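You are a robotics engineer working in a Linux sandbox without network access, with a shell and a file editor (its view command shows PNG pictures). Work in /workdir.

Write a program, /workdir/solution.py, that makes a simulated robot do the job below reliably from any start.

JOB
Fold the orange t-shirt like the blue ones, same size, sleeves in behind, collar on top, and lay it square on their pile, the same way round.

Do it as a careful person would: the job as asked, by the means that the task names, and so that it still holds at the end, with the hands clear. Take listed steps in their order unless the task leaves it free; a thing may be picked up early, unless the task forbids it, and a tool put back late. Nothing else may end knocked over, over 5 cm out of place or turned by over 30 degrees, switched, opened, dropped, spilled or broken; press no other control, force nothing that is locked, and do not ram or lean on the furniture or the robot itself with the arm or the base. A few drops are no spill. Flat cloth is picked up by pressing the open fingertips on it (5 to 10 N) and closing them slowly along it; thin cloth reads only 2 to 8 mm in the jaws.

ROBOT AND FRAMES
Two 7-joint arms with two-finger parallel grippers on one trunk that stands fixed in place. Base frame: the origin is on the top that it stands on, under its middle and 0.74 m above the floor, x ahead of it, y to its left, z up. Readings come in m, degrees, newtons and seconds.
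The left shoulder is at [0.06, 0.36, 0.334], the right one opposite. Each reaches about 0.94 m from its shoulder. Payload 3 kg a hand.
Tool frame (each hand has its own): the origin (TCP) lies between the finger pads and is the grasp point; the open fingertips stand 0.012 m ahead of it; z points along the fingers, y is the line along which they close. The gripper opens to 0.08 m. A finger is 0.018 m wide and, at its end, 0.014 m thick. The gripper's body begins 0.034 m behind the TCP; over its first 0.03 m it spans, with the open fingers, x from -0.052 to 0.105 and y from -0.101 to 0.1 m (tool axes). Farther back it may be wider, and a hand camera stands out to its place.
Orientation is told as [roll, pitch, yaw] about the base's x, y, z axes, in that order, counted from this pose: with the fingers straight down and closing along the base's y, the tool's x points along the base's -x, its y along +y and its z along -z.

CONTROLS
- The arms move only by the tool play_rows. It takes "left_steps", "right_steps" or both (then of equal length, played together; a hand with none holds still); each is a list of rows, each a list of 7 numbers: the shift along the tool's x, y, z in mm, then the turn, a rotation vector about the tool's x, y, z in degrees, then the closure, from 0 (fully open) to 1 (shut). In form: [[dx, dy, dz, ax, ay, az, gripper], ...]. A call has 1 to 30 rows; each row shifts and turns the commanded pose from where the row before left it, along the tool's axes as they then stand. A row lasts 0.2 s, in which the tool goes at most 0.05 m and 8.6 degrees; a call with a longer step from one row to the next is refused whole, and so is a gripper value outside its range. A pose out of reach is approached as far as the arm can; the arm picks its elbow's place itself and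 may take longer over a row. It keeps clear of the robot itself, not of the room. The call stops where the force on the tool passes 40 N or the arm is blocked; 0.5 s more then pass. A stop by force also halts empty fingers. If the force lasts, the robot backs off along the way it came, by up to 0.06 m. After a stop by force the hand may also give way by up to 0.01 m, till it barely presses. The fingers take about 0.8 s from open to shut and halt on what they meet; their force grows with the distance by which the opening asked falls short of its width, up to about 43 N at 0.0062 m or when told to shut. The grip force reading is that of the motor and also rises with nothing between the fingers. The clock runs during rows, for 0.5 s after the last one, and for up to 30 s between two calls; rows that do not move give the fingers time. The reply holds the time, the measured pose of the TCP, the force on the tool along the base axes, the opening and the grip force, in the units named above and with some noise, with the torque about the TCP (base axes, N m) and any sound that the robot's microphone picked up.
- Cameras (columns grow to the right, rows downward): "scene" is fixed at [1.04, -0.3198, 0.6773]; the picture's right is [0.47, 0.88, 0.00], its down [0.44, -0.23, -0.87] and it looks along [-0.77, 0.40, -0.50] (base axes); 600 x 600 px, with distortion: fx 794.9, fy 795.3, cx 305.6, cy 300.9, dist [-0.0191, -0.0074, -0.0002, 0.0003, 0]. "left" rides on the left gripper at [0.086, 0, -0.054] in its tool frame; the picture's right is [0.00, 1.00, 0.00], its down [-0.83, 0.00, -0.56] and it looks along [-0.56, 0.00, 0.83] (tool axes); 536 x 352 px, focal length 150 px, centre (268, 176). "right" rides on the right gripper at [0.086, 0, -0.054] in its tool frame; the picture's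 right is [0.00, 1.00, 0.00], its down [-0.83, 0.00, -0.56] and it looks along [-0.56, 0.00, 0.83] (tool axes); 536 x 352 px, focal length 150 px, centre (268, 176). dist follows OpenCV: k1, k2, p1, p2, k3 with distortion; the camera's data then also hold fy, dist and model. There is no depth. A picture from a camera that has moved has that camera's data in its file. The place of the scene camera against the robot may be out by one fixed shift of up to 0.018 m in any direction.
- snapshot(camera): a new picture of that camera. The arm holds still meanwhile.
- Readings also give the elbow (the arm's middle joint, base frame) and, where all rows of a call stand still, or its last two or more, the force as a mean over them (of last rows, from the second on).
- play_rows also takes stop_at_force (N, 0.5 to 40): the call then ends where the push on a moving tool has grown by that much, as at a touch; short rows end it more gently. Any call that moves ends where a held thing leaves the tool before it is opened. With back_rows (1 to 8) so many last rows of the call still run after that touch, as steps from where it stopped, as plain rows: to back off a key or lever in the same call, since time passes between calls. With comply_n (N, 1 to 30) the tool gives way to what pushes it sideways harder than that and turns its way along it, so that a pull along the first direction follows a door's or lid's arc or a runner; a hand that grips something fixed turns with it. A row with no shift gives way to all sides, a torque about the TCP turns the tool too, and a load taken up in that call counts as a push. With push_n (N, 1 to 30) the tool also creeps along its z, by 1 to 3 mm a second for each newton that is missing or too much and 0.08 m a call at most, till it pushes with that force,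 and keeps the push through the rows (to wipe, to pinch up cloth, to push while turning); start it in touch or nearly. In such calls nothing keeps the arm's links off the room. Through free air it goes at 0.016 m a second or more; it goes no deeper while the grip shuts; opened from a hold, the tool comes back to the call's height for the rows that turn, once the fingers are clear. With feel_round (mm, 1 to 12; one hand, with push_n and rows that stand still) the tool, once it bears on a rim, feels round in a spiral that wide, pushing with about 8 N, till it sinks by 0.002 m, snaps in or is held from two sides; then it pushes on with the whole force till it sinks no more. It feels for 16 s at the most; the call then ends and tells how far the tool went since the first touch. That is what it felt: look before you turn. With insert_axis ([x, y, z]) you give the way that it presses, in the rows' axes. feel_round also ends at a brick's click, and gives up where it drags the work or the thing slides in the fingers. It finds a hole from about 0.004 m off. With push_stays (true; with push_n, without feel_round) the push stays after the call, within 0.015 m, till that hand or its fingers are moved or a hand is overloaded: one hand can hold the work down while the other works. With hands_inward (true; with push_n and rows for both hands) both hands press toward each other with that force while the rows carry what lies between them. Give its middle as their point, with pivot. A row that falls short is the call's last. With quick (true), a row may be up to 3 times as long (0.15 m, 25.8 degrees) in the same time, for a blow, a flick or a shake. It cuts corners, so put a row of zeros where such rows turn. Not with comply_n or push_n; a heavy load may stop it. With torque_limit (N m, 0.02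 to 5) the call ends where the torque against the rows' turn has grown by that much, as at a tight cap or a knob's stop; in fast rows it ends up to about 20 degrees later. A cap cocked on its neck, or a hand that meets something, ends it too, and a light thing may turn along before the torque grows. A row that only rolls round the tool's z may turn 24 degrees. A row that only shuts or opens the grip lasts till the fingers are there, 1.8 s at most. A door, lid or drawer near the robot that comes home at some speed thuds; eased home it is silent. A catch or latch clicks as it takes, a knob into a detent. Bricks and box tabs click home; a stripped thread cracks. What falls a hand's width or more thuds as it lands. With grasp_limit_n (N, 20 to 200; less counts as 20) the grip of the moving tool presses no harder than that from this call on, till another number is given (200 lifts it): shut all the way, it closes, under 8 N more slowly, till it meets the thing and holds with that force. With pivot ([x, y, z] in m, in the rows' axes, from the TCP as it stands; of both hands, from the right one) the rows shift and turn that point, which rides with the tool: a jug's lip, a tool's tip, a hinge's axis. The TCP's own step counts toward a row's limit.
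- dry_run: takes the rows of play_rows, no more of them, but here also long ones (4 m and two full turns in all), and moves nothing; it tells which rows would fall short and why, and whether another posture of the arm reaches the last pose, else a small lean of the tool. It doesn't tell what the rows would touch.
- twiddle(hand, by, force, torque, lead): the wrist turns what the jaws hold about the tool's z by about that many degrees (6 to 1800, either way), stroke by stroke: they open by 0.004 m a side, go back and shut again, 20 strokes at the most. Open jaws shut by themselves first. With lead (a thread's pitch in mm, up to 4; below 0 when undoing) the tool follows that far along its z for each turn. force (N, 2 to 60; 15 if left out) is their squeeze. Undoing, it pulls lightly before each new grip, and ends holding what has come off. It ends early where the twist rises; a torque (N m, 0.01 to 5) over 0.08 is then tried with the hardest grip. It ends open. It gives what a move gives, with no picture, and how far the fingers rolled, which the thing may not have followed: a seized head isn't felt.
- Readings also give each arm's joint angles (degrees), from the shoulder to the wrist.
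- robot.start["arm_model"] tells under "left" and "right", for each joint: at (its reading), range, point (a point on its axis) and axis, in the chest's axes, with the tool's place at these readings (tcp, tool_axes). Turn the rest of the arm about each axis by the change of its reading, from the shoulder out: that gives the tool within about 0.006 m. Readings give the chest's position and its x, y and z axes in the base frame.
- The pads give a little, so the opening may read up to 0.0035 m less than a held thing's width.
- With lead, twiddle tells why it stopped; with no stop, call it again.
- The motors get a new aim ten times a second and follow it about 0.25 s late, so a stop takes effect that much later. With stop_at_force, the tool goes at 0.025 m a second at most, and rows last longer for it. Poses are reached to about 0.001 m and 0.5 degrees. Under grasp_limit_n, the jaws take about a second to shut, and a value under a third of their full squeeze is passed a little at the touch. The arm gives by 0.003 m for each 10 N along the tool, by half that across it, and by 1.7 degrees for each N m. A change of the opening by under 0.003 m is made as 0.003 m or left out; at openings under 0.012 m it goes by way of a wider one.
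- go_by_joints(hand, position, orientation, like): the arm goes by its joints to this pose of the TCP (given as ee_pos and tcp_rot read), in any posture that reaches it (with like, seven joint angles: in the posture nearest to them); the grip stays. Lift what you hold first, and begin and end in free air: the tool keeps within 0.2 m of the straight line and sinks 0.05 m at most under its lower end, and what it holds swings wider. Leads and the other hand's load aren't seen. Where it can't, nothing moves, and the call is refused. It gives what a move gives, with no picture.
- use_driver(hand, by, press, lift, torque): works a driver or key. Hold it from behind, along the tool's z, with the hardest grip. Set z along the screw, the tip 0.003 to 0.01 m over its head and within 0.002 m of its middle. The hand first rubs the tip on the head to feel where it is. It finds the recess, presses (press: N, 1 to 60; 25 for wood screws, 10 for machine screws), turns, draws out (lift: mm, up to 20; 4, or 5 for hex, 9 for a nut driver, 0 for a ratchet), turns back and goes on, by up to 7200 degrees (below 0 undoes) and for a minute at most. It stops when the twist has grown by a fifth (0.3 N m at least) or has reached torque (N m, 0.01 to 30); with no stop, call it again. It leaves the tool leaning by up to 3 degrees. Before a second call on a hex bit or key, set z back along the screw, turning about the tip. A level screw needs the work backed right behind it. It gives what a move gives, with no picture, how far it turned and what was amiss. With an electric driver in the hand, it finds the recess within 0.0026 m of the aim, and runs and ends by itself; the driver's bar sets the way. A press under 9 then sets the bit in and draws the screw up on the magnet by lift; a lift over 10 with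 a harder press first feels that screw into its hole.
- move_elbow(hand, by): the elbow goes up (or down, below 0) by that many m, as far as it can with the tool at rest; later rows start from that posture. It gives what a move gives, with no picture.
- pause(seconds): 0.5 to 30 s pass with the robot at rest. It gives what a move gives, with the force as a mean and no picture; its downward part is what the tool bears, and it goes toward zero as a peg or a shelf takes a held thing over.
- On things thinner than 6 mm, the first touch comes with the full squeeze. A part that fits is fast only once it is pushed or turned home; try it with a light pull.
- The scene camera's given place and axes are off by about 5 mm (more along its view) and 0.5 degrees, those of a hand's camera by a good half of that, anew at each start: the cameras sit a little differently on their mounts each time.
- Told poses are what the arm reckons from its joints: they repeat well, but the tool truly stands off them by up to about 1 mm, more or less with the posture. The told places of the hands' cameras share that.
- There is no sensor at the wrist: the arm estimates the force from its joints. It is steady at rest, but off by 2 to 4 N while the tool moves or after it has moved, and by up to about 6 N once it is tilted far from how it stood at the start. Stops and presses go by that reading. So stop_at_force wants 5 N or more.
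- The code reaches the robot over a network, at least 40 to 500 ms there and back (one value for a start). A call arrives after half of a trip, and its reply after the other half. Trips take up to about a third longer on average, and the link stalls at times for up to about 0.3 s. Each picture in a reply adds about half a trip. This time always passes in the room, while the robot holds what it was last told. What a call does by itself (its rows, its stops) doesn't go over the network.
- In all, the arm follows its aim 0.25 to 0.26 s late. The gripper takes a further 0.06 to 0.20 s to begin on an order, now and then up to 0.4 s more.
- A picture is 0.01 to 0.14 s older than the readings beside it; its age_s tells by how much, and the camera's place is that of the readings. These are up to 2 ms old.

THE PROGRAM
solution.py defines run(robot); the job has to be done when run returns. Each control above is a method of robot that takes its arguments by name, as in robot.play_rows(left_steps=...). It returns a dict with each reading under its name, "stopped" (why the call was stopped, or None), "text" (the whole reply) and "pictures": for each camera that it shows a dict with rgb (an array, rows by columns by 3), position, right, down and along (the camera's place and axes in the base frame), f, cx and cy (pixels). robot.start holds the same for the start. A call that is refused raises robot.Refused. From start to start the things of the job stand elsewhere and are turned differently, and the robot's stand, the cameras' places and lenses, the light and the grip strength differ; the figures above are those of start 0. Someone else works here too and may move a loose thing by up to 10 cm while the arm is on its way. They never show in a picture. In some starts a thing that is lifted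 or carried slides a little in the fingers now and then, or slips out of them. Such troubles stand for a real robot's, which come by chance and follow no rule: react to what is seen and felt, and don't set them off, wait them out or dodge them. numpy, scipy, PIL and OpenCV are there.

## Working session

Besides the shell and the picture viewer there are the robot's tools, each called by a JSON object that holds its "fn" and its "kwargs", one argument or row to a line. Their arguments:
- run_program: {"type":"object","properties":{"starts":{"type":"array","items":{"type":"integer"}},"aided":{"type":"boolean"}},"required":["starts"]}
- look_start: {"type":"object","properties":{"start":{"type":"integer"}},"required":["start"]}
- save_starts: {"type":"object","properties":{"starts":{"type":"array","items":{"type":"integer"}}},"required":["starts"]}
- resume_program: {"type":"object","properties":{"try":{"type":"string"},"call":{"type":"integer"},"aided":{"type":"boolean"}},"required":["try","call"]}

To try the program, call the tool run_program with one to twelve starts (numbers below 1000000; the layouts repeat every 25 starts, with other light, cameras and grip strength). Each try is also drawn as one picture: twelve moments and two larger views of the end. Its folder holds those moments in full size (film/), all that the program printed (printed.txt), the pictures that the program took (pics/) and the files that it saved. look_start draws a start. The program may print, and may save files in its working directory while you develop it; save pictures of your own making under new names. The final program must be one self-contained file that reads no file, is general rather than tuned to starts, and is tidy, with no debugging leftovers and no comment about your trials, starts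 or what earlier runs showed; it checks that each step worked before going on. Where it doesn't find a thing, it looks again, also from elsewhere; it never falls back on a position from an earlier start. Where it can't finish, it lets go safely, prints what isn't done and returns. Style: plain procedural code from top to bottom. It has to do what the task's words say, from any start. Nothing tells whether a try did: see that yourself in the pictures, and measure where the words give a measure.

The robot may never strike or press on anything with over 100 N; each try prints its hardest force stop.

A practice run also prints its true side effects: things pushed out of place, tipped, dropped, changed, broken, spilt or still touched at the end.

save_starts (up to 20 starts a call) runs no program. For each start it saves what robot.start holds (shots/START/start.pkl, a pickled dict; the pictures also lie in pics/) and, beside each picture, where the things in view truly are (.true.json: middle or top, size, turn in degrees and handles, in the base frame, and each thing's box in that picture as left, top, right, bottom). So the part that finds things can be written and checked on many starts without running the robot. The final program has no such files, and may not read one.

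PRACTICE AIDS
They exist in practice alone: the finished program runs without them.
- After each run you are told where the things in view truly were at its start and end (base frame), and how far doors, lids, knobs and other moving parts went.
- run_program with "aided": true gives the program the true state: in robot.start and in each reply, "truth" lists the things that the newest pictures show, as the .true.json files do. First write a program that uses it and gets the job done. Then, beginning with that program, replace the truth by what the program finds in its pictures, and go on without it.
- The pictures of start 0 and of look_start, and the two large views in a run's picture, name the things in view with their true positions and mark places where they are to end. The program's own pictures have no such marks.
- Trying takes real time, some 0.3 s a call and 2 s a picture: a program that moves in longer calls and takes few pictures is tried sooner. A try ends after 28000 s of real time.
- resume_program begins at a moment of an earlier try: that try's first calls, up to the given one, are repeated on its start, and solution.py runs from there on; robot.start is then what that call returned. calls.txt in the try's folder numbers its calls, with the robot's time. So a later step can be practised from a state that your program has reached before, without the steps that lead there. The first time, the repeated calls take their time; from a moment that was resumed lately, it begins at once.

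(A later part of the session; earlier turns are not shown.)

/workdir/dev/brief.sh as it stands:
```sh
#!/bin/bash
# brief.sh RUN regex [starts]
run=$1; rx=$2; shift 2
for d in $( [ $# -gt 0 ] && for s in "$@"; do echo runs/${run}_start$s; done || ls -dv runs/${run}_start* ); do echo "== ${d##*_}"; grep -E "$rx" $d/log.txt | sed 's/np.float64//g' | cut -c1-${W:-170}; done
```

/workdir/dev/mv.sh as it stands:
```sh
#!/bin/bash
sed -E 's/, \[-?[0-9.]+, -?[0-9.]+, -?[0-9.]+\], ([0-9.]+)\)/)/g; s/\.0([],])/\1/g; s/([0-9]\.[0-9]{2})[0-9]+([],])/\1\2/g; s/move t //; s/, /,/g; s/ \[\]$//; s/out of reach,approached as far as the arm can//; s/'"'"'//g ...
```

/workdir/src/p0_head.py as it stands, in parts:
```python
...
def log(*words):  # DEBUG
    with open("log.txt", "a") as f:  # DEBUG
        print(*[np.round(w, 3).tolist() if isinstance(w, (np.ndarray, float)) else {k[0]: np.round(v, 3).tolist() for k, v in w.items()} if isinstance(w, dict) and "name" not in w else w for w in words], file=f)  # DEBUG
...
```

View /workdir/my/b.png

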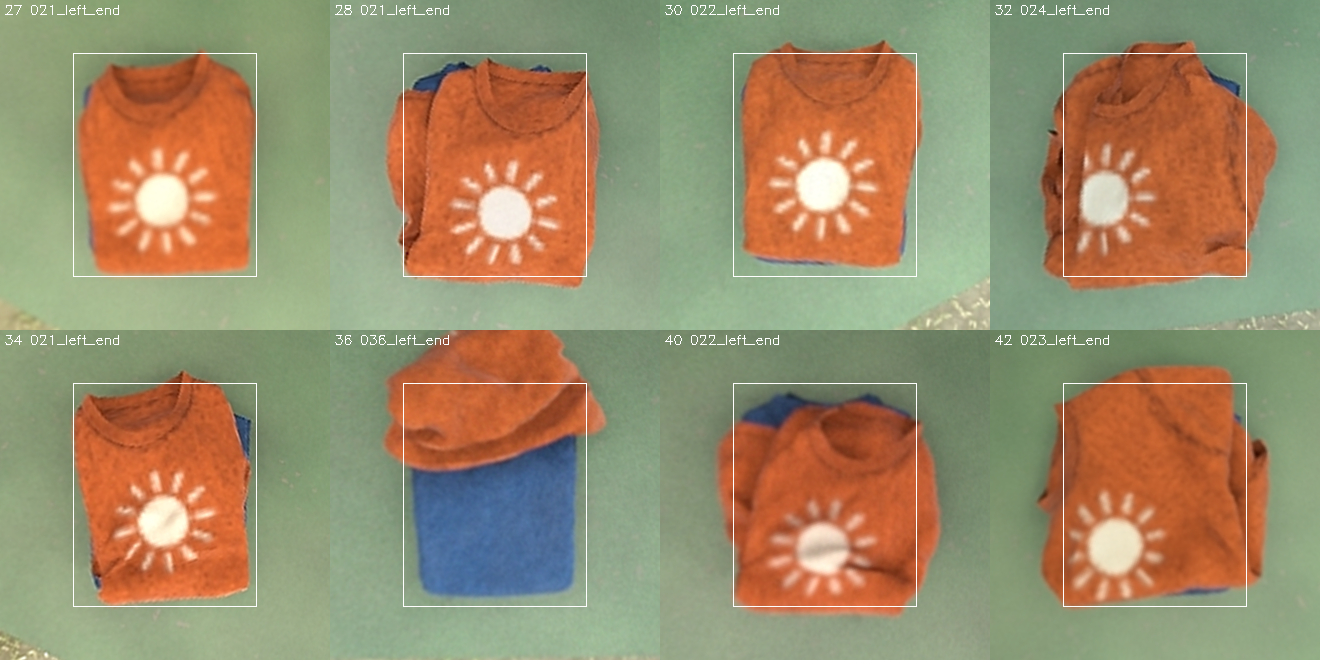

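View /workdir/my/a.png

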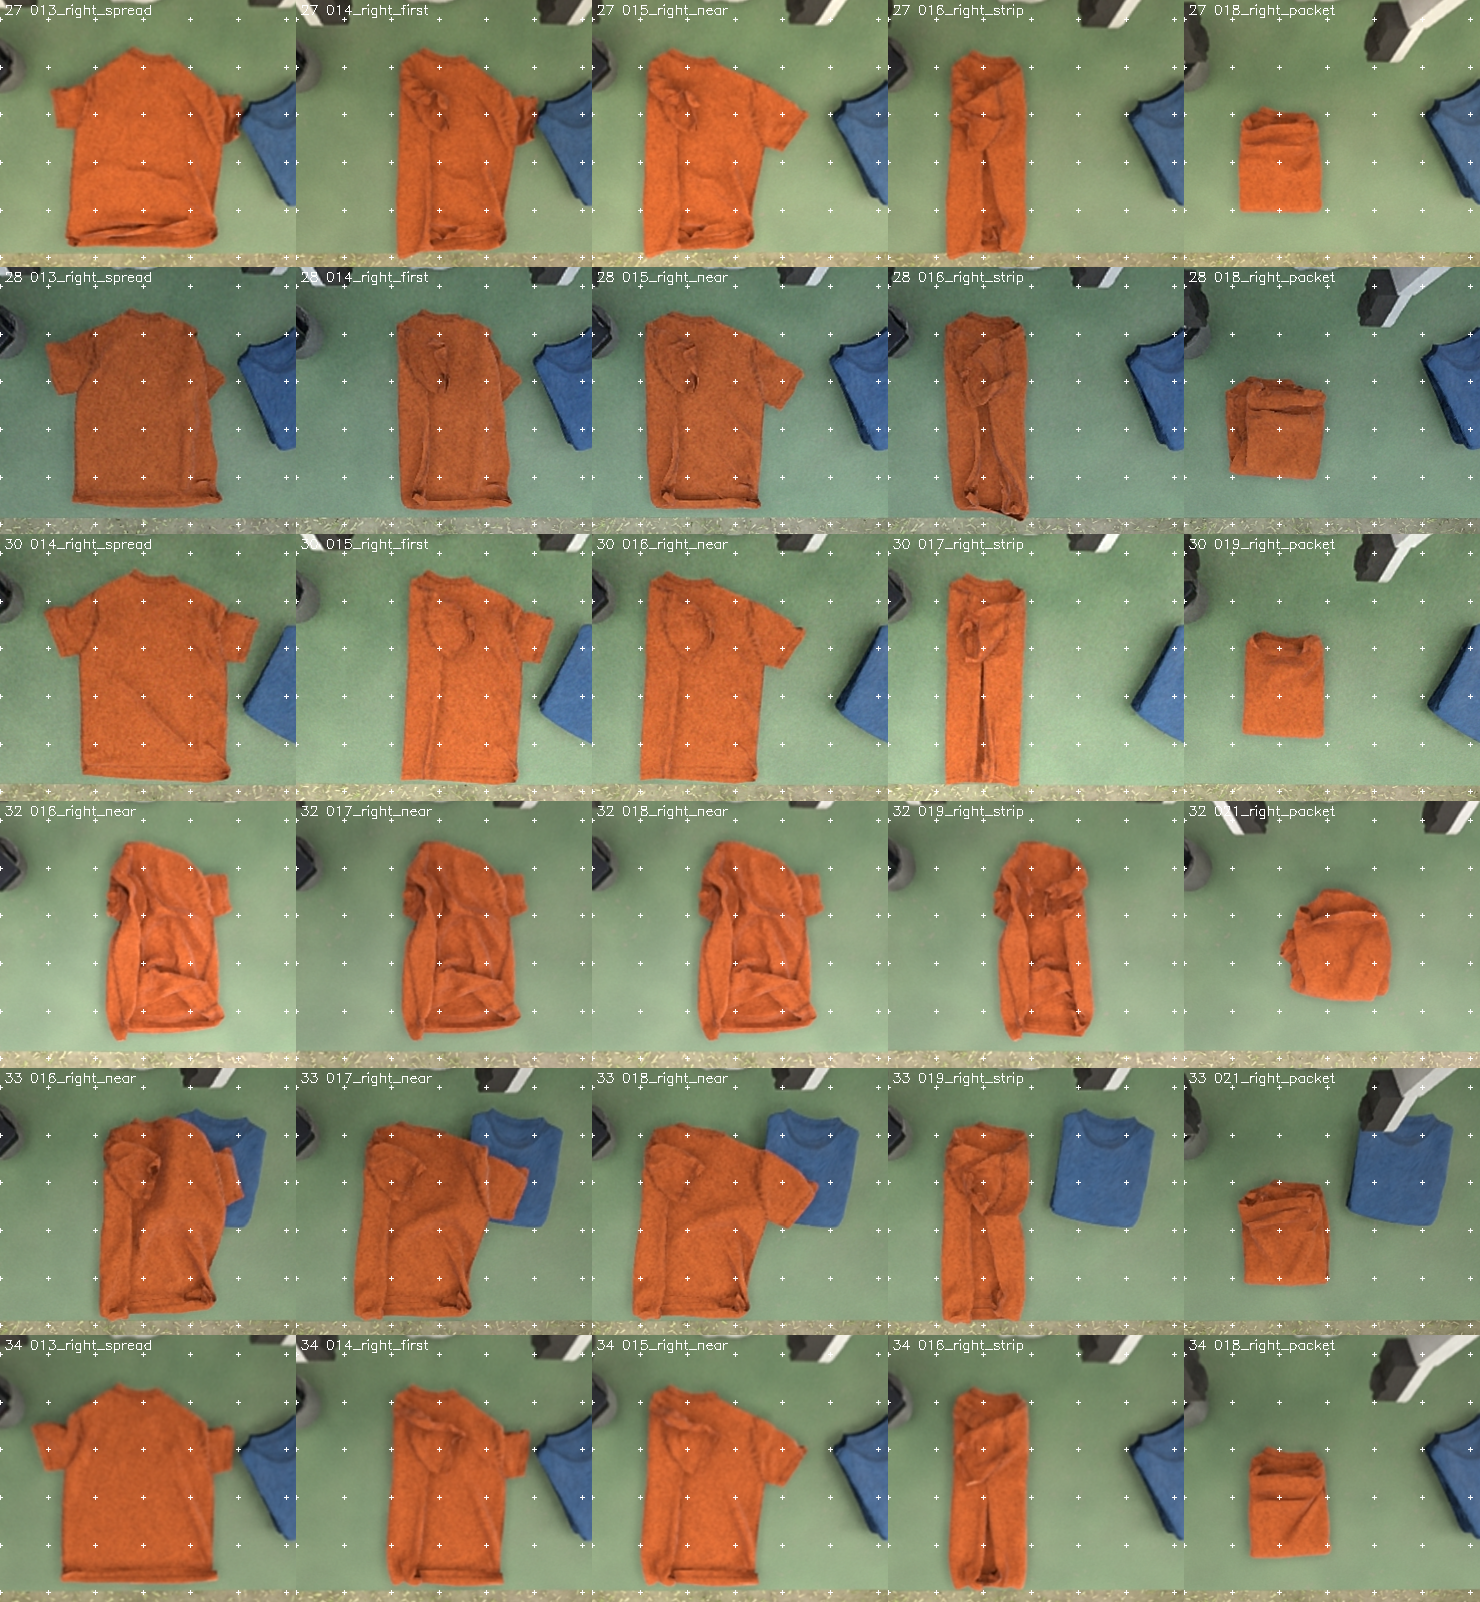

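```bash
cd /workdir; SEL=-6: WIN=0.0,0.62,-0.42,0.14 python3 dev/sheet.py 040 'spread|first|near|strip|packet|turned' 0.0024 6 35 36 38 40 42 46; W=260 dev/brief.sh 040 'ABORT|REFUSED|stopped|out of reach|^stack|^half|^side|^shirt' 32 33 35 36 38 46 | W=200 dev/mv.sh | cut -c1-200
```

```text
== start32
shirt 0.035 None [0.50,0.30,248.42] 0.0
shirt 0.059 None [0.28,-0.07,32.94] 0.094
shirt 0.1 None [0.47,-0.00,135.42] 0.822
side -1 0.085 {l: [0.19,0.09,0.01,-44.57,7.12,-7.01,0.5],r: [0.36,-0.07,0.01,135.42,-0,0,0.5]}
147.9 (r,[0.28,0.17,0.35],[135,-14,14]) elb 0.15/0.15 j [-12,20,2,-100] [41,11,34,-54] ap 0.145 [right hand : row 8 (row 8: the arm would meet the other arm
ABORT
side 1 0.089 {l: [0.36,0.28,0.01,-39.72,7.69,-6.39,0.5],r: [0.53,0.10,0.01,140.27,-0,0,0.5]}
half {l: [0.53,0.04,0.01,-132.48,2.02,2.21,0.37],r: [0.42,-0.06,0.01,47.51,-4.05,-4.42,0.37]}
stack {l: [0.19,0.05,0.01,-45,0,-0,0.25],r: [0.31,-0.08,0.01,135,-0,0,0.25]}
== start33
shirt 0.035 None [0.30,-0.18,97.34] 0.0
shirt 0.066 None [0.17,-0.20,36.39] 0.238
shirt 0.112 None [0.48,-0.04,136.66] 0.946
side -1 0.085 {l: [0.15,0.03,0.01,-43.33,0,-0,0.5],r: [0.36,-0.11,0.01,136.66,-0,0,0.5]}
158.9 (l,[0.18,0.04,0.01],[-62,5,-9]) (r,[0.32,-0.09,0.01],[138,7,-7]) elb 0.04/0.08 j [30,21,29,31] [20,22,22,-113] ap 0.179 [left hand out of reach,appro
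ABORT
side 1 0.078 {l: [0.39,0.20,0.05,-50.19,0,-0,0.5],r: [0.47,-0.03,0.01,129.80,-0,0,0.5]}
half {l: [0.45,-0.07,0.01,-136.44,4.34,4.13,0.37],r: [0.35,-0.17,0.01,43.55,-4.34,-4.13,0.37]}
stack None
== start35
shirt 0.035 None [0.47,0.26,240.25] 0.0
shirt 0.063 None [0.27,-0.07,35.11] 0.223
shirt 0.118 None [0.48,-0.04,134.95] 0.97
side -1 0.086 {l: [0.16,0.07,0.01,-45.04,7.06,-7.07,0.5],r: [0.35,-0.12,0.01,134.95,-0,0,0.5]}
148.3 (l,[0.18,0.05,0.01],[-45,7,-7]) (r,[0.31,-0.09,0.01],[135,7,-7]) elb 0.05/0.08 j [31,20,27,39] [21,21,24,-113] ap 0.189 [left hand out of reach,app
ABORT
side 1 0.084 {l: [0.37,0.23,0.01,-50.99,0,-0,0.5],r: [0.49,-0.03,0.01,129.00,-0,0,0.5]}
half {l: [0.45,-0.07,0.01,-136.91,8.76,8.19,0.37],r: [0.27,-0.10,0.01,43.08,-2.19,-2.04,0.37]}
stack None
== start36
shirt 0.035 None [0.20,-0.19,66.26] 0.0
shirt 0.062 None [0.18,-0.18,35.25] 0.134
shirt 0.077 None [0.51,-0.04,145.60] 0.505
shirt 0.097 [0.36,0.09] [0.44,-0.07,136.18] 0.55
shirt 0.105 None [0.50,-0.03,143.32] 0.728
shirt 0.118 None [0.46,-0.05,135.79] 0.995
side -1 0.087 {l: [0.14,0.00,0.01,-44.20,0,-0,0.5],r: [0.35,-0.14,0.01,135.79,-0,0,0.5]}
273.0 (l,[0.17,0.04,0.10],[-44,7,-7]) (r,[0.31,-0.09,0.11],[136,7,-7]) elb 0.18/0.23 j [-40,10,104,32] [-58,24,90,-71] ap 0.187 [left hand out of reach,app
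side 1 0.086 {l: [0.30,0.18,0.01,-87.77,0.38,-9.99,0.5],r: [0.47,-0.01,0.01,137.22,-0,0,0.5]}
half {l: [0.46,-0.06,0.01,-129.80,1.92,2.30,0.37],r: [0.35,-0.17,0.01,50.19,-3.84,-4.60,0.37]}
stack {l: [0.17,0.00,0.01,-45,-2.12,2.12,0.25],r: [0.28,-0.09,0.01,135,4.24,-4.24,0.25]}
412.3 (l,[0.17,0.00,0.09],[-45,-2,2]) (r,[0.28,-0.09,0.08],[135,4,-4]) elb 0.21/0.09 j [-34,-8,113,13] [143,-22,-109,-54] ap 0.174 [left hand out of reach
431.1 (l,[0.46,0.33,0.29],[-136,26,-11]) (r,[0.38,0.20,0.30],[44,15,-33]) elb 0.24/0.26 j [33,-5,-24,-124] [164,-64,-92,41] ap 0.175 [right hand out of re
ABORT
== start38
shirt 0.036 None [0.55,0.17,217.07] 0.0
shirt 0.065 None [0.30,-0.08,34.81] 0.213
shirt 0.127 None [0.51,-0.03,136.77] 0.985
side -1 0.086 {l: [0.17,0.04,0.01,-43.23,0,-0,0.5],r: [0.39,-0.11,0.01,136.77,-0,0,0.5]}
168.6 (l,[0.19,0.04,0.01],[-43,7,-7]) (r,[0.32,-0.10,0.01],[137,7,-7]) elb 0.03/0.07 j [18,24,37,50] [20,21,23,-116] ap 0.183 [left hand out of reach,appr
ABORT
side 1 0.081 None
== start46
shirt 0.035 None [0.30,0.20,254.17] 0.0
45.6 (l,[0.20,0.15,0.03],[-64,10,-20]) (r,[0.22,-0.05,0.05],[96,4,-5]) elb 0.11/0.29 j [10,12,38,12] [52,12,18,-87] ap 0.157 [left hand out of reach,app
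ABORT
shirt 0.055 None [0.16,-0.21,39.12] 0.04
shirt 0.077 None [0.47,-0.05,136.23] 0.416
shirt 0.111 None [0.46,-0.06,129.42] 0.772
shirt 0.112 None [0.47,-0.04,137.48] 0.866
side -1 0.085 {l: [0.13,0.06,0.01,-42.51,7.37,-6.75,0.5],r: [0.37,-0.10,0.01,137.48,-0,0,0.5]}
241.3 (l,[0.16,0.04,0.10],[-63,5,-9]) (r,[0.31,-0.08,0.11],[137,7,-7]) elb 0.23/0.24 j [34,-4,38,2] [-64,8,107,-100] ap 0.183 [left hand out of reach,a
ABORT
side 1 0.083 None
```

View /workdir/my/a.png

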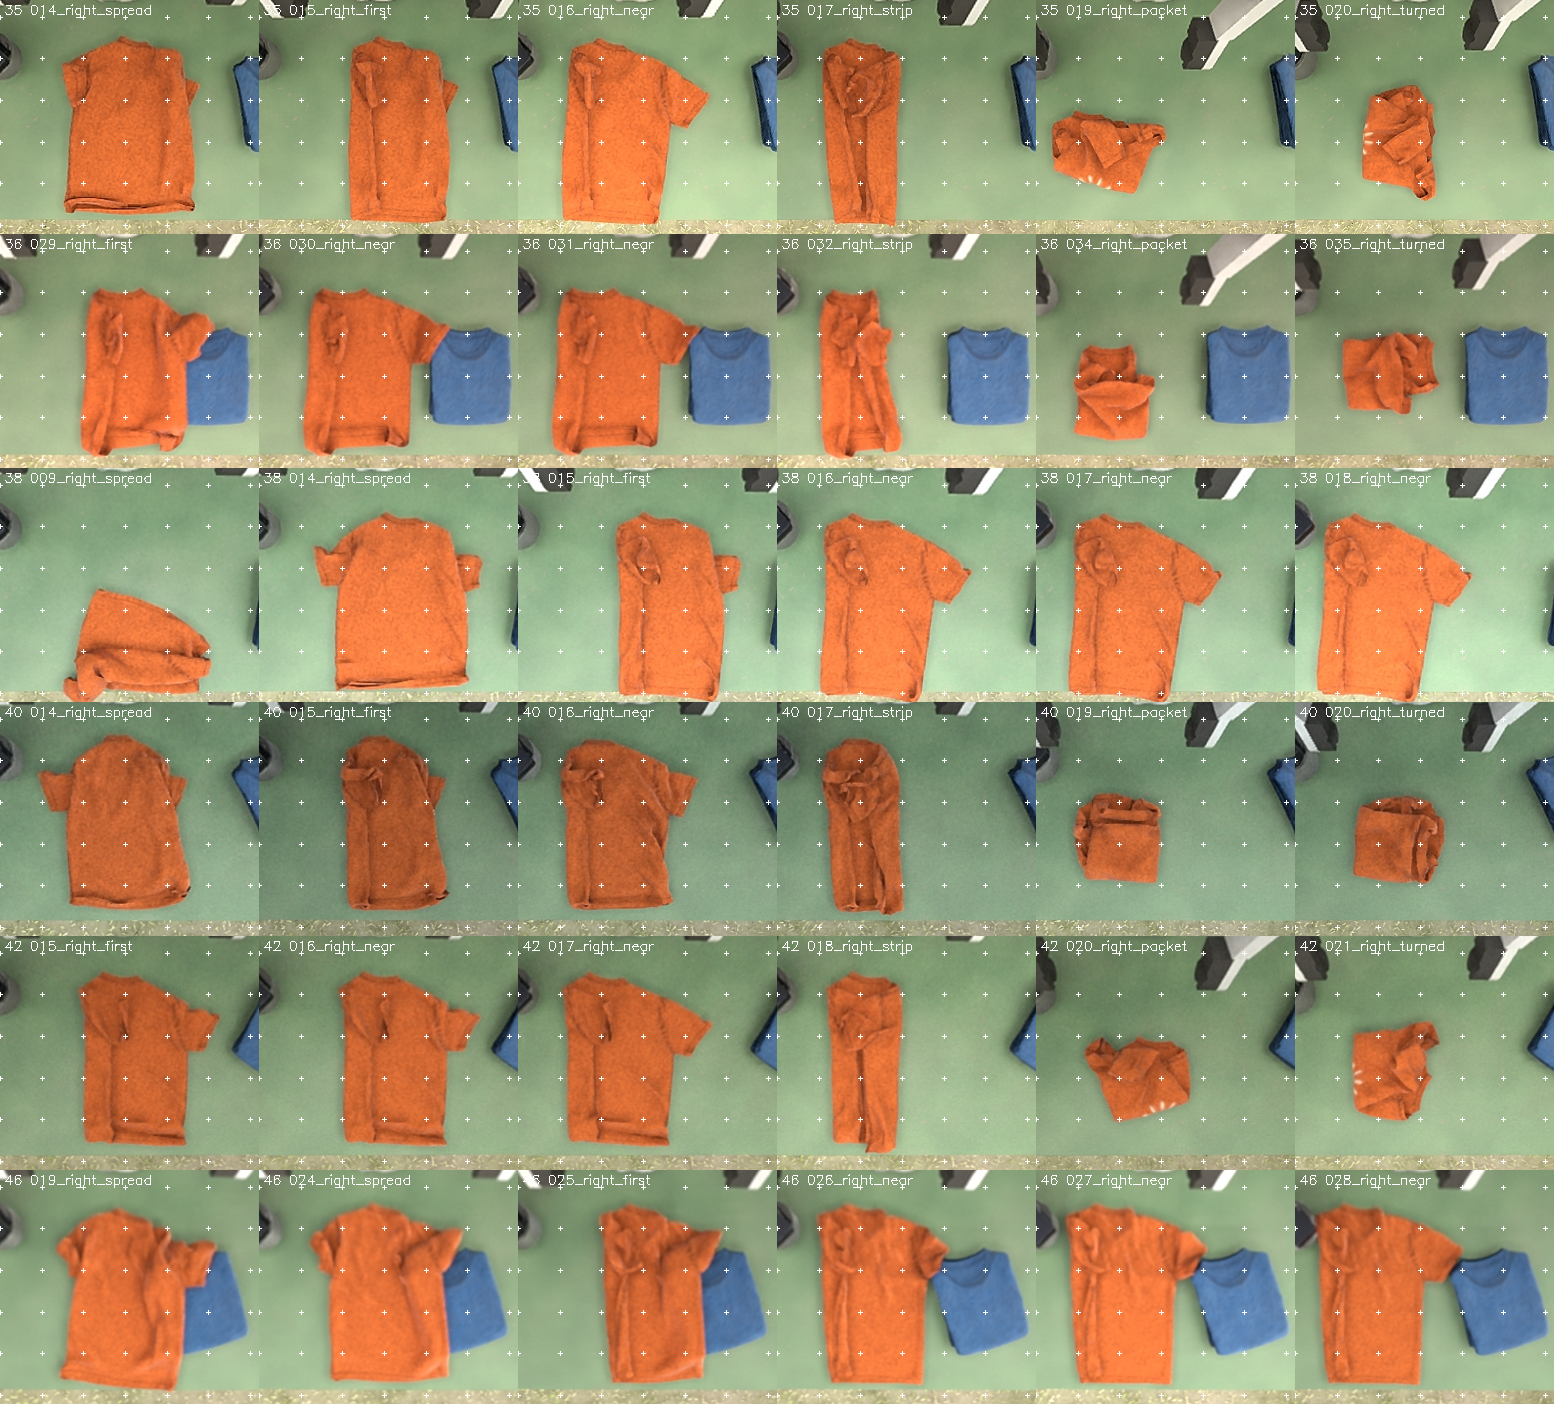

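```bash
cd /workdir; W=200 dev/brief.sh 040 '^(strip|near edge|top|packet)' | sed 's/, /,/g' | cut -c1-150; CROP=200,600,50,450 H=0.16 python3 dev/close.py 040 'packet|turned|scene_over|_end' 300 4 27 28 34 40 33
```

```text
== start27
near edge [0.081,0.082,0.081,0.079,0.079] [0.403,-0.137,134.227] 0.889 lane 0.191 0.2 tip [0.28,0.259]
strip [0.276,0.014,135.0] 0.435 0.169 0.886 [[0.084,0.084,0.077,0.077,0.074],[0.076,0.081,0.082,0.084,0.078]]
top 0.284 0.244
packet [0.28,0.004,135.0] ((0.21696043395996095),(0.17170562744140624)) goal [0.319,0.035,35.0] -100.0
packet [0.319,0.042,40.732] ((0.21602755737304688),(0.17144549560546876)) goal [0.319,0.035,35.0] -5.732
== start28
near edge [0.069,0.077,0.081,0.086,0.086] [0.391,-0.123,133.46] 1.0 lane 0.195 0.2 tip [0.283,0.244]
strip [0.267,0.022,135.259] 0.434 0.173 0.867 [[0.065,0.075,0.08,0.084,0.084],[0.084,0.08,0.078,0.084,0.082]]
top 0.271 0.221
packet [0.272,-0.006,131.348] ((0.2010291748046875),(0.20319122314453125)) goal [0.317,0.037,35.0] -96.348
packet [0.31,0.043,45.0] ((0.20281832885742188),(0.2042325439453125)) goal [0.317,0.037,35.0] -10.0
== start30
near edge [0.08,0.08,0.079,0.08,0.08] [0.392,-0.138,132.172] 1.0 lane 0.189 0.2 tip [0.318,0.251]
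strip [0.26,0.025,133.152] 0.439 0.165 0.92 [[0.076,0.077,0.077,0.082,0.081],[0.077,0.077,0.077,0.08,0.079]]
top 0.296 0.256
packet [0.273,0.025,132.563] ((0.21388011169433593),(0.1682152557373047)) goal [0.315,0.039,35.0] -97.563
packet [0.311,0.036,39.699] ((0.2160120849609375),(0.16769895935058593)) goal [0.315,0.039,35.0] -4.699
== start32
near edge [0.093,0.087,0.072,0.071,0.049] [0.471,-0.018,139.966] 0.897 lane 0.303 0.2 tip [0.252,0.186]
near edge [0.092,0.086,0.07,0.069,0.048] [0.471,-0.019,140.105] 0.889 lane 0.302 0.2 tip [0.251,0.187]
near edge [0.096,0.09,0.074,0.074,0.051] [0.474,-0.015,140.273] 0.889 lane 0.306 0.2 tip [0.251,0.183]
strip [0.335,0.123,137.517] 0.412 0.2 0.859 [[0.084,0.094,0.088,0.096,0.077],[0.09,0.097,0.092,0.089,0.089]]
top 0.297 0.235
packet [0.339,0.112,132.51] ((0.22707772827148437),(0.22646343994140625)) goal [0.317,0.037,35.0] -97.51
packet [0.313,0.048,45.0] ((0.22968838500976563),(0.22403152465820314)) goal [0.317,0.037,35.0] -10.0
== start33
near edge [0.092,0.087,0.076,0.071,0.063] [0.48,-0.051,138.228] 0.929 lane 0.289 0.185 tip [0.239,0.187]
near edge [0.097,0.096,0.088,0.087,0.08] [0.42,-0.115,132.389] 0.913 lane 0.222 0.185 tip [0.296,0.226]
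near edge [0.101,0.103,0.099,0.103,0.094] [0.396,-0.139,129.803] 0.976 lane 0.197 0.185 tip [0.285,0.237]
strip [0.275,0.012,133.556] 0.419 0.181 0.901 [[0.084,0.089,0.086,0.088,0.084],[0.08,0.084,0.074,0.089,0.086]]
top 0.274 0.223
packet [0.295,0.003,139.899] ((0.2193958435058594),(0.18308268737792968)) goal [0.253,-0.036,36.0] -103.899
packet [0.257,-0.034,36.293] ((0.21763136291503907),(0.1815122833251953)) goal [0.253,-0.036,36.0] -0.293
== start34
near edge [0.083,0.083,0.08,0.081,0.08] [0.4,-0.14,132.471] 1.0 lane 0.193 0.2 tip [0.286,0.251]
strip [0.279,0.019,133.946] 0.422 0.164 0.913 [[0.075,0.08,0.075,0.077,0.076],[0.079,0.08,0.078,0.081,0.078]]
top 0.284 0.237
packet [0.301,0.005,138.652] ((0.22733416748046875),(0.16529519653320313)) goal [0.323,0.03,35.0] -103.652
packet [0.334,0.034,45.0] ((0.228274169921875),(0.16463455200195312)) goal [0.323,0.03,35.0] -10.0
== start35
near edge [0.08,0.089,0.091,0.093,0.097] [0.403,-0.146,129.004] 0.968 lane 0.202 0.2 tip [0.324,0.243]
strip [0.264,0.016,133.082] 0.443 0.188 0.866 [[0.058,0.072,0.082,0.089,0.093],[0.091,0.091,0.088,0.091,0.093]]
top 0.187 0.147
packet [0.278,-0.041,125.538] ((0.1700940704345703),(0.26588214111328123)) goal [0.317,0.037,35.0] -90.538
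packet [0.318,0.032,45.616] ((0.17248651123046876),(0.26834338378906253)) goal [0.317,0.037,35.0] -10.616
== start36
near edge [0.108,0.1,0.09,0.085,0.071] [0.416,-0.113,137.242] 0.992 lane 0.207 0.2 tip [0.278,0.226]
near edge [0.106,0.099,0.09,0.086,0.07] [0.398,-0.13,137.228] 0.992 lane 0.182 0.2 tip [0.272,0.231]
strip [0.269,-0.002,140.194] 0.402 0.19 0.812 [[0.088,0.092,0.084,0.079,0.069],[0.09,0.087,0.071,0.094,0.067]]
top 0.251 0.179
packet [0.301,-0.037,135.0] ((0.2226173095703125),(0.18867616271972656)) goal [0.301,0.017,35.0] -100.0
packet [0.298,0.025,45.0] ((0.22403152465820314),(0.1900903778076172)) goal [0.301,0.017,35.0] -10.0
== start38
near edge [0.084,0.086,0.09,0.1,0.113] [0.413,-0.156,128.099] 1.0 lane 0.205 0.2 tip [0.324,0.245]
near edge [0.087,0.09,0.093,0.102,0.113] [0.396,-0.172,127.71] 1.0 lane 0.184 0.2 tip [0.32,0.247]
near edge [0.087,0.089,0.093,0.101,0.112] [0.378,-0.189,127.349] 1.0 lane 0.16 0.2 tip [0.315,0.248]
== start40
near edge [0.084,0.082,0.078,0.084,0.074] [0.396,-0.107,137.959] 0.937 lane 0.194 0.2 tip [0.299,0.239]
strip [0.256,0.032,136.809] 0.421 0.184 0.858 [[0.07,0.077,0.08,0.087,0.085],[0.091,0.087,0.086,0.091,0.078]]
top 0.275 0.218
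packet [0.268,0.007,131.711] ((0.20307171630859375),(0.20209799194335937)) goal [0.315,0.039,35.0] -96.711
packet [0.309,0.043,42.274] ((0.20824148559570313),(0.20191836547851563)) goal [0.315,0.039,35.0] -7.274
== start42
near edge [0.078,0.081,0.081,0.085,0.101] [0.449,-0.055,132.863] 1.0 lane 0.286 0.2 tip [0.307,0.238]
near edge [0.077,0.083,0.088,0.098,0.11] [0.387,-0.114,131.174] 1.0 lane 0.206 0.2 tip [0.297,0.25]
strip [0.267,0.038,137.613] 0.435 0.18 0.833 [[0.088,0.086,0.084,0.085,0.088],[0.059,0.068,0.076,0.087,0.087]]
top 0.202 0.162
packet [0.308,0.046,152.354] ((0.2043914031982422),(0.22792922973632812)) goal [0.317,0.037,35.0] -117.354
packet [0.3,0.04,45.0] ((0.19998989868164063),(0.22968838500976563)) goal [0.317,0.037,35.0] -10.0
== start46
near edge [0.071,0.08,0.086,0.09,0.1] [0.396,-0.126,133.689] 1.0 lane 0.196 0.2 tip [0.324,0.205]
near edge [0.072,0.081,0.088,0.093,0.105] [0.38,-0.142,133.365] 1.0 lane 0.174 0.2 tip [0.332,0.226]
near edge [0.073,0.083,0.088,0.096,0.108] [0.363,-0.16,133.019] 1.0 lane 0.15 0.2 tip [0.331,0.24]
```

View /workdir/my/a.png

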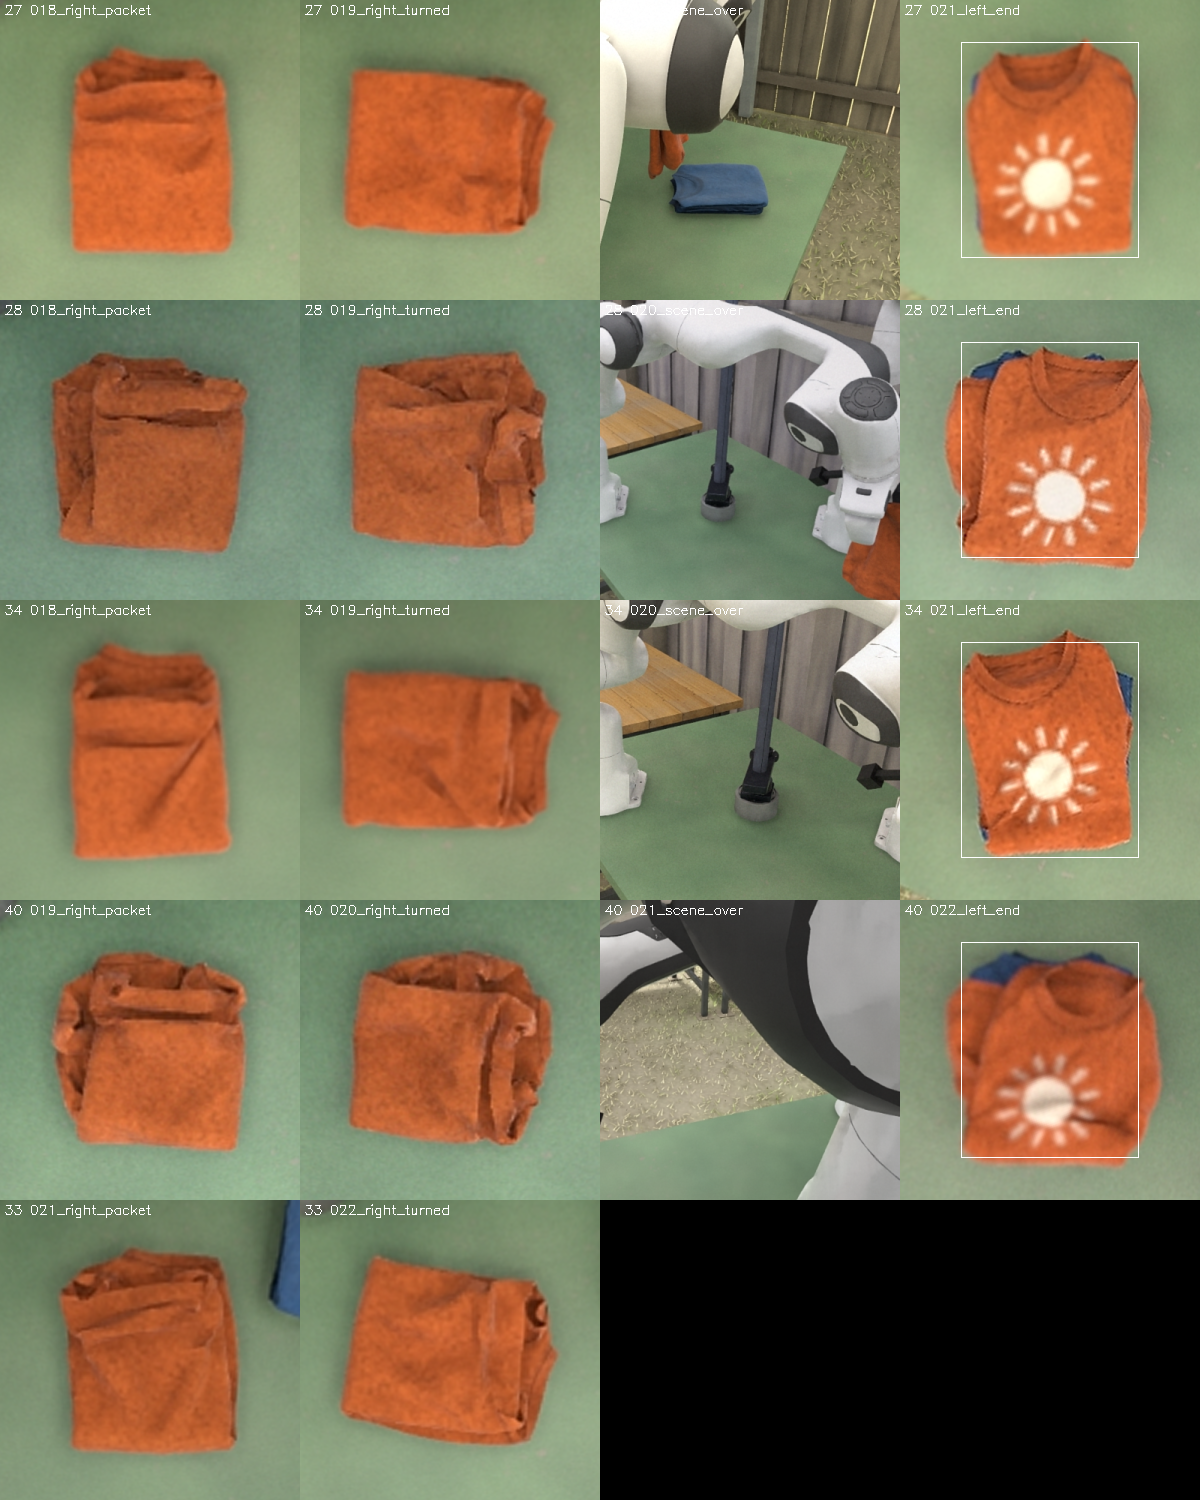

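```bash
cd /workdir; for s in 32 33 35 38 46; do echo == $s; grep -B2 -E "out of reach" runs/040_start$s/log.txt | grep -v '^--' | W=330 dev/mv.sh | sed 's/out of reach,approached as far as the arm can//; s/elb [0-9./]* //' | tail -3; done; echo; grep -A3 '^stack' runs/040_start33/log.txt | cut -c1-200; grep -B4 '^stack' runs/040_start33/log.txt | W=300 dev/mv.sh; grep -c UNWIND runs/040_start*/log.txt | tr '\n' ' '; grep -h UNWIND runs/040_start36/log.txt
```

```text
== 32
141.8 (l,[0.23,0.13,0.11],[-45,10,-13]) (r,[0.40,-0.03,0.11],[135,0,0]) j [17,-13,39,-2] [21,11,22,-85] ap 0.178
145.6 (l,[0.71,0.47,0.32],[-90,0,0]) j [-12,20,2,-100] [21,12,22,-85] ap 0.496
147.9 (r,[0.28,0.17,0.35],[135,-14,14]) j [-12,20,2,-100] [41,11,34,-54] ap 0.145 [right hand : row 8 (row 8: the arm would meet the other arm; short by 0.015 m and 1.0 degrees)]
== 33
155.8 (l,[0.24,0.10,0.01],[-62,5,-9]) (r,[0.38,-0.02,0.01],[138,7,-7]) j [5,22,37,31] [29,27,15,-108] ap 0.181
156.7 (l,[0.24,0.10,0.01],[-62,5,-9]) (r,[0.38,-0.02,0.01],[138,7,-7]) j [6,22,37,31] [29,27,15,-108] ap 0.181
158.9 (l,[0.18,0.04,0.01],[-62,5,-9]) (r,[0.32,-0.09,0.01],[138,7,-7]) j [30,21,29,31] [20,22,22,-113] ap 0.179 [left hand : row 5 (row 5: the arm would meet the other arm; short by 0.012 m and 0.0 degrees)]
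== 35
145.7 (r,[0.39,-0.01,0.01],[135,7,-7]) j [20,17,22,26] [33,28,12,-107] ap 0.190
146.5 (r,[0.39,-0.01,0.01],[135,7,-7]) j [20,17,22,26] [33,28,12,-107] ap 0.190
148.3 (l,[0.18,0.05,0.01],[-45,7,-7]) (r,[0.31,-0.09,0.01],[135,7,-7]) j [31,20,27,39] [21,21,24,-113] ap 0.189 [left hand : row 6 (row 6: the arm would meet the other arm; short by 0.012 m and 0.0 degrees)]
== 38
165.4 (l,[0.27,0.12,0.01],[-43,7,-7]) (r,[0.42,-0.00,0.01],[137,7,-7]) j [3,21,32,33] [31,30,12,-107] ap 0.185
166.4 (r,[0.42,-0.00,0.01],[137,7,-7]) j [3,21,32,33] [31,30,12,-107] ap 0.185
168.6 (l,[0.19,0.04,0.01],[-43,7,-7]) (r,[0.32,-0.10,0.01],[137,7,-7]) j [18,24,37,50] [20,21,23,-116] ap 0.183 [left hand : row 7 (row 7: the arm would meet the other arm; short by 0.012 m and 0.0 degrees)]
== 46
238.2 (r,[0.38,-0.01,0.01],[137,7,-7]) j [34,15,14,11] [11,31,28,-84] ap 0.184
239.8 (l,[0.16,0.04,0.01],[-63,5,-9]) (r,[0.31,-0.08,0.01],[137,7,-7]) j [43,18,21,23] [7,24,29,-83] ap 0.183
241.3 (l,[0.16,0.04,0.10],[-63,5,-9]) (r,[0.31,-0.08,0.11],[137,7,-7]) j [34,-4,38,2] [-64,8,107,-100] ap 0.183 [left hand : row 3 (row 3: the arm would meet the other arm; short by 0.013 m and 0.0 degrees)]

stack None
280.0 (r,[0.25,-0.03,0.11],[126,0,0]) elb 0.19/0.15 j [-30,22,22,-94] [66,-2,-6,-66] ap 0.491
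281.6 (r,[0.21,0.00,0.3],[136,-14,14]) elb 0.19/0.15 j [-30,22,22,-94] [70,-18,4,-53] ap 0.345
photo 22 right turned
packet [0.25,-0.03,36.29] (np.float64(0.21763136291503907),np.float64(0.1815122833251953)) goal [0.25,-0.03,36] -0.293
stack None
runs/040_start27/log.txt:3 runs/040_start28/log.txt:1 runs/040_start30/log.txt:3 runs/040_start32/log.txt:1 runs/040_start33/log.txt:2 runs/040_start34/log.txt:3 runs/040_start35/log.txt:0 runs/040_start36/log.txt:4 runs/040_start38/log.txt:0 runs/040_start40/log.txt:2 runs/040_start42/log.txt:1 runs/040_start46/log.txt:1 UNWIND left 280.1 [-12.4, 20.8, 3.0, 90.6, -0.9, 68.6, -99.2] None
UNWIND right 285.6 [-12.8, 14.2, 9.7, 100.4, -2.6, 65.7, -92.5] None
UNWIND left 311.7 [-12.6, 20.7, 3.4, 90.6, -1.3, 68.6, -99.2] None
UNWIND right 440.6 [-11.7, 14.1, 8.6, 100.5, -2.3, 65.6, -92.3] None
```

```bash
cd /workdir; cat > dev/dodge.py <<'E'
import sys,re,glob
for d in sorted(glob.glob(f'/workdir/runs/{sys.argv[1]}_start*'),key=lambda d:int(d.split('start')[-1])):
    last=None; ctx=''
    for l in open(d+'/log.txt'):
        if not l.startswith('move'):
            if l.startswith(('spots','side','half','stack','lane','packet','top','drag')): ctx=l[:7].strip()
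            if l.startswith('photo'): ctx=l.split()[-1]+'>'
            if l.startswith('UNWIND'): last=None
            continue
        m=re.search(r' j \[(.*?)\] \[(.*?)\] ap ([0-9.]+)',l); j=[[int(x) for x in m.group(k).split(',')] for k in (1,2)]
        if last:
            for h in (0,1):
                if abs(j[h][2])>60 and abs(j[h][2])-abs(last[h][2])>20:
                    print(d.split('start')[-1],ctx,'LR'[h],last[h],j[h],m.group(3),re.findall(r"\('[lr]', (?:array\()?\[(.*?)\]",l) and [re.sub(r'(\.\d\d)\d+',r'\1',x).replace(' ','') for x in re.findall(r"\('[lr]', (?:array\()?\[(.*?)\]",l)])
        last=j
E
python3 dev/dodge.py 040
```

```text
27 first> L [21, 23, 35, 47] [-36, 29, 93, 50] 0.190 ['0.18,0.04,0.11', '0.31,-0.09,0.11']
27 first> R [17, 21, 26, -109] [-59, 25, 90, -68] 0.190 ['0.18,0.04,0.11', '0.31,-0.09,0.11']
27 side 1 L [38, 22, 21, 70] [13, -7, 63, 14] 0.216 ['0.17,0.01,0.11', '0.41,-0.08,0.11']
27 top 0.2 R [-12, -28, 47, -48] [-48, -32, 138, -44] 0.178 ['0.28,0.09,0.03', '0.19,0.00,0.03']
27 top 0.2 R [-35, 17, 34, -88] [-4, -33, 70, -79] 0.299 ['0.24,0.04,0.29']
27 packet L [18, -22, 56, -5] [-19, -7, 92, 15] 0.175 ['0.20,0.02,0.10', '0.29,-0.07,0.10']
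27 stack { L [-19, -7, 92, 15] [-95, -20, 165, 23] 0.178 ['0.20,0.02,0.03', '0.29,-0.07,0.03']
28 first> L [20, 24, 38, 55] [-41, 22, 102, 47] 0.189 ['0.16,0.05,0.11', '0.30,-0.08,0.11']
28 top 0.2 R [-16, -33, 55, -48] [-46, -31, 134, -38] 0.180 ['0.28,0.09,0.03', '0.19,-0.00,0.03']
28 top 0.2 R [-35, 16, 34, -87] [-3, -33, 70, -79] 0.298 ['0.24,0.04,0.29']
28 packet L [13, -32, 63, -8] [-6, -14, 84, -6] 0.179 ['0.19,0.04,0.10', '0.30,-0.07,0.10']
28 stack { L [-6, -14, 84, -6] [-59, -22, 144, -32] 0.179 ['0.19,0.04,0.03', '0.30,-0.07,0.03']
30 side -1 L [36, 21, 31, 55] [-29, 98, 69, 82] 0.228 ['0.11,0.04,0.01', '0.37,-0.11,0.01']
30 first> L [30, 21, 30, 42] [9, -5, 62, 10] 0.189 ['0.17,0.04,0.10', '0.31,-0.09,0.11']
30 first> R [16, 22, 26, -106] [-58, 26, 90, -68] 0.189 ['0.17,0.04,0.10', '0.31,-0.09,0.11']
30 side 1 L [-4, 18, 18, 7] [-62, -20, 151, -26] 0.248 ['0.15,0.06,0.02', '0.40,-0.09,0.02']
30 top 0.2 R [-12, -31, 48, -44] [-47, -31, 138, -29] 0.178 ['0.27,0.10,0.03', '0.17,0.01,0.03']
30 top 0.2 R [-27, 15, 26, -89] [0, -29, 70, -74] 0.294 ['0.22,0.05,0.3']
30 packet L [26, -21, 49, -1] [-3, -6, 75, 21] 0.175 ['0.19,0.02,0.10', '0.27,-0.07,0.10']
30 stack { L [70, -39, -36, -31] [138, -39, -111, -134] 0.175 ['0.63,0.30,0.32', '0.50,0.26,0.32']
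32 top 0.2 L [-3, 15, 22, -98] [-83, 36, 94, -70] 0.174 ['0.35,0.20,0.11', '0.25,0.09,0.11']
33 near> L [30, 21, 29, 31] [-34, 71, 89, 55] 0.183 ['0.18,0.04,0.11', '0.32,-0.09,0.11']
33 near> L [36, 22, 21, 74] [14, -13, 65, 2] 0.195 ['0.17,0.03,0.12', '0.30,-0.10,0.11']
33 side 1 L [32, 21, 23, 65] [11, -13, 66, -3] 0.216 ['0.18,0.03,0.12', '0.40,-0.09,0.11']
33 half {' R [16, 23, 0, 58] [-94, 46, 114, 23] 0.174 ['0.47,-0.09,0.20', '0.37,-0.18,0.19']
33 top 0.2 R [20, 23, 34, 85] [-42, 9, 103, 50] 0.174 ['0.30,0.08,0.12', '0.20,-0.01,0.11']
34 first> L [16, 26, 40, 54] [-36, 11, 99, 33] 0.187 ['0.18,0.04,0.10', '0.32,-0.09,0.12']
34 first> R [13, 22, 26, -101] [-58, 24, 90, -73] 0.187 ['0.18,0.04,0.10', '0.32,-0.09,0.12']
34 top 0.2 R [-11, -27, 45, -47] [-77, -25, 163, -53] 0.178 ['0.30,0.09,0.03', '0.20,-0.00,0.03']
34 top 0.2 R [-29, 16, 28, -89] [-2, -30, 68, -77] 0.300 ['0.25,0.04,0.29']
34 packet L [19, -18, 53, 4] [-38, -5, 108, 23] 0.178 ['0.21,0.00,0.10', '0.30,-0.08,0.10']
34 stack { L [-38, -5, 108, 23] [-94, -20, 165, 25] 0.178 ['0.21,0.00,0.03', '0.30,-0.08,0.03']
35 half {' R [-17, -11, 75, -14] [-83, -22, 150, -55] 0.174 ['0.44,-0.07,0.02', '0.27,-0.10,0.02']
35 top 0.1 R [-12, -40, 56, -37] [-46, -28, 131, -34] 0.208 ['0.32,0.07,0.03', '0.19,-0.04,0.03']
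35 top 0.1 R [-37, 17, 37, -87] [-2, -37, 65, -87] 0.331 ['0.26,0.00,0.29']
36 lane 0. R [0, 23, 25, 35] [-31, -6, 72, -19] 0.241 ['0.54,0.05,0.12', '0.35,-0.13,0.11']
36 lane 0. R [-42, 19, 43, -86] [-27, -30, 85, -80] 0.189 ['0.27,0.13,0.41']
36 spread> R [-43, -28, 83, -45] [-66, -26, 109, -49] 0.238 ['0.57,0.07,0.10', '0.40,-0.12,0.10']
36 raw_hover> R [-66, -26, 109, -49] [-85, -35, 132, -62] 0.238 ['0.57,0.07,0.02', '0.40,-0.12,0.02']
36 lane 0. R [-28, 15, 27, -89] [-27, -15, 92, -69] 0.189 ['0.27,0.13,0.41']
36 side -1 R [-6, 11, 42, -85] [11, 4, 63, -54] 0.194 ['0.27,0.13,0.36']
36 first> L [19, 24, 38, 52] [-40, 10, 104, 32] 0.187 ['0.17,0.04,0.10', '0.31,-0.09,0.11']
36 first> R [10, 22, 27, -92] [-58, 24, 90, -71] 0.187 ['0.17,0.04,0.10', '0.31,-0.09,0.11']
36 near> L [32, 23, 27, 81] [-34, 29, 94, 70] 0.192 ['0.15,0.02,0.11', '0.30,-0.10,0.11']
36 side 1 L [27, 19, 20, 26] [6, -17, 65, -46] 0.205 ['0.20,0.07,0.12', '0.41,-0.07,0.11']
36 top 0.2 R [-20, -32, 54, -54] [-59, -25, 139, -57] 0.174 ['0.32,0.04,0.03', '0.22,-0.06,0.03']
36 top 0.2 R [-41, 18, 42, -86] [-4, -41, 68, -88] 0.327 ['0.25,0.01,0.29']
36 packet L [8, -33, 73, -6] [-20, -8, 98, 13] 0.174 ['0.17,0.00,0.10', '0.28,-0.09,0.10']
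36 stack { R [52, -2, -1, -103] [143, -22, -109, -54] 0.174 ['0.17,0.00,0.09', '0.28,-0.09,0.08']
36 stack { L [-34, -8, 113, 13] [-61, -23, 148, -20] 0.174 ['0.17,0.00,0.03', '0.28,-0.09,0.03']
36 stack { R [126, -36, -74, -42] [157, -33, -104, 2] 0.175 ['0.56,0.23,0.31', '0.45,0.13,0.31']
38 first> L [18, 24, 37, 50] [-1, -10, 71, 5] 0.188 ['0.19,0.04,0.11', '0.32,-0.10,0.11']
38 near> L [10, -29, 64, -16] [-14, -10, 88, -8] 0.195 ['0.20,0.03,0.10', '0.32,-0.11,0.10']
38 near> L [-14, -10, 88, -8] [-61, -24, 142, -35] 0.195 ['0.20,0.03,0.02', '0.32,-0.11,0.02']
38 near> L [9, -30, 68, -14] [-16, -15, 95, -12] 0.195 ['0.18,0.01,0.10', '0.30,-0.13,0.10']
38 near> L [-16, -15, 95, -12] [-52, -27, 137, -34] 0.195 ['0.18,0.02,0.02', '0.30,-0.13,0.02']
40 first> L [25, 22, 35, 40] [5, 8, 62, 21] 0.183 ['0.15,0.04,0.07', '0.30,-0.07,0.08']
40 first> R [22, 22, 24, -109] [-34, 22, 69, -72] 0.183 ['0.15,0.04,0.07', '0.30,-0.07,0.08']
40 side 1 L [-14, 18, 26, 18] [-64, -21, 151, -28] 0.225 ['0.17,0.06,0.02', '0.40,-0.05,0.02']
40 half {' R [16, 23, 5, 65] [-88, 48, 112, 26] 0.179 ['0.46,-0.06,0.19', '0.36,-0.16,0.19']
40 top 0.2 R [4, 31, 51, 87] [-30, 18, 90, 63] 0.179 ['0.28,0.10,0.12', '0.18,-0.00,0.11']
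42 near> L [18, 23, 38, 53] [-48, 19, 110, 40] 0.192 ['0.16,0.05,0.11', '0.29,-0.08,0.12']
42 top 0.2 R [-9, -32, 54, -40] [-55, -27, 138, -36] 0.177 ['0.31,0.10,0.03', '0.20,-0.00,0.03']
42 top 0.2 R [-32, 16, 32, -88] [-4, -29, 69, -79] 0.301 ['0.26,0.04,0.30']
46 lane 0. R [2, 24, 25, 33] [-27, -1, 65, -8] 0.215 ['0.53,0.05,0.11', '0.36,-0.11,0.11']
46 lane 0. R [-36, 17, 36, -87] [-28, -25, 88, -76] 0.187 ['0.27,0.13,0.41']
46 first> R [7, 24, 29, -83] [-64, 8, 107, -100] 0.183 ['0.16,0.04,0.10', '0.31,-0.08,0.11']
```

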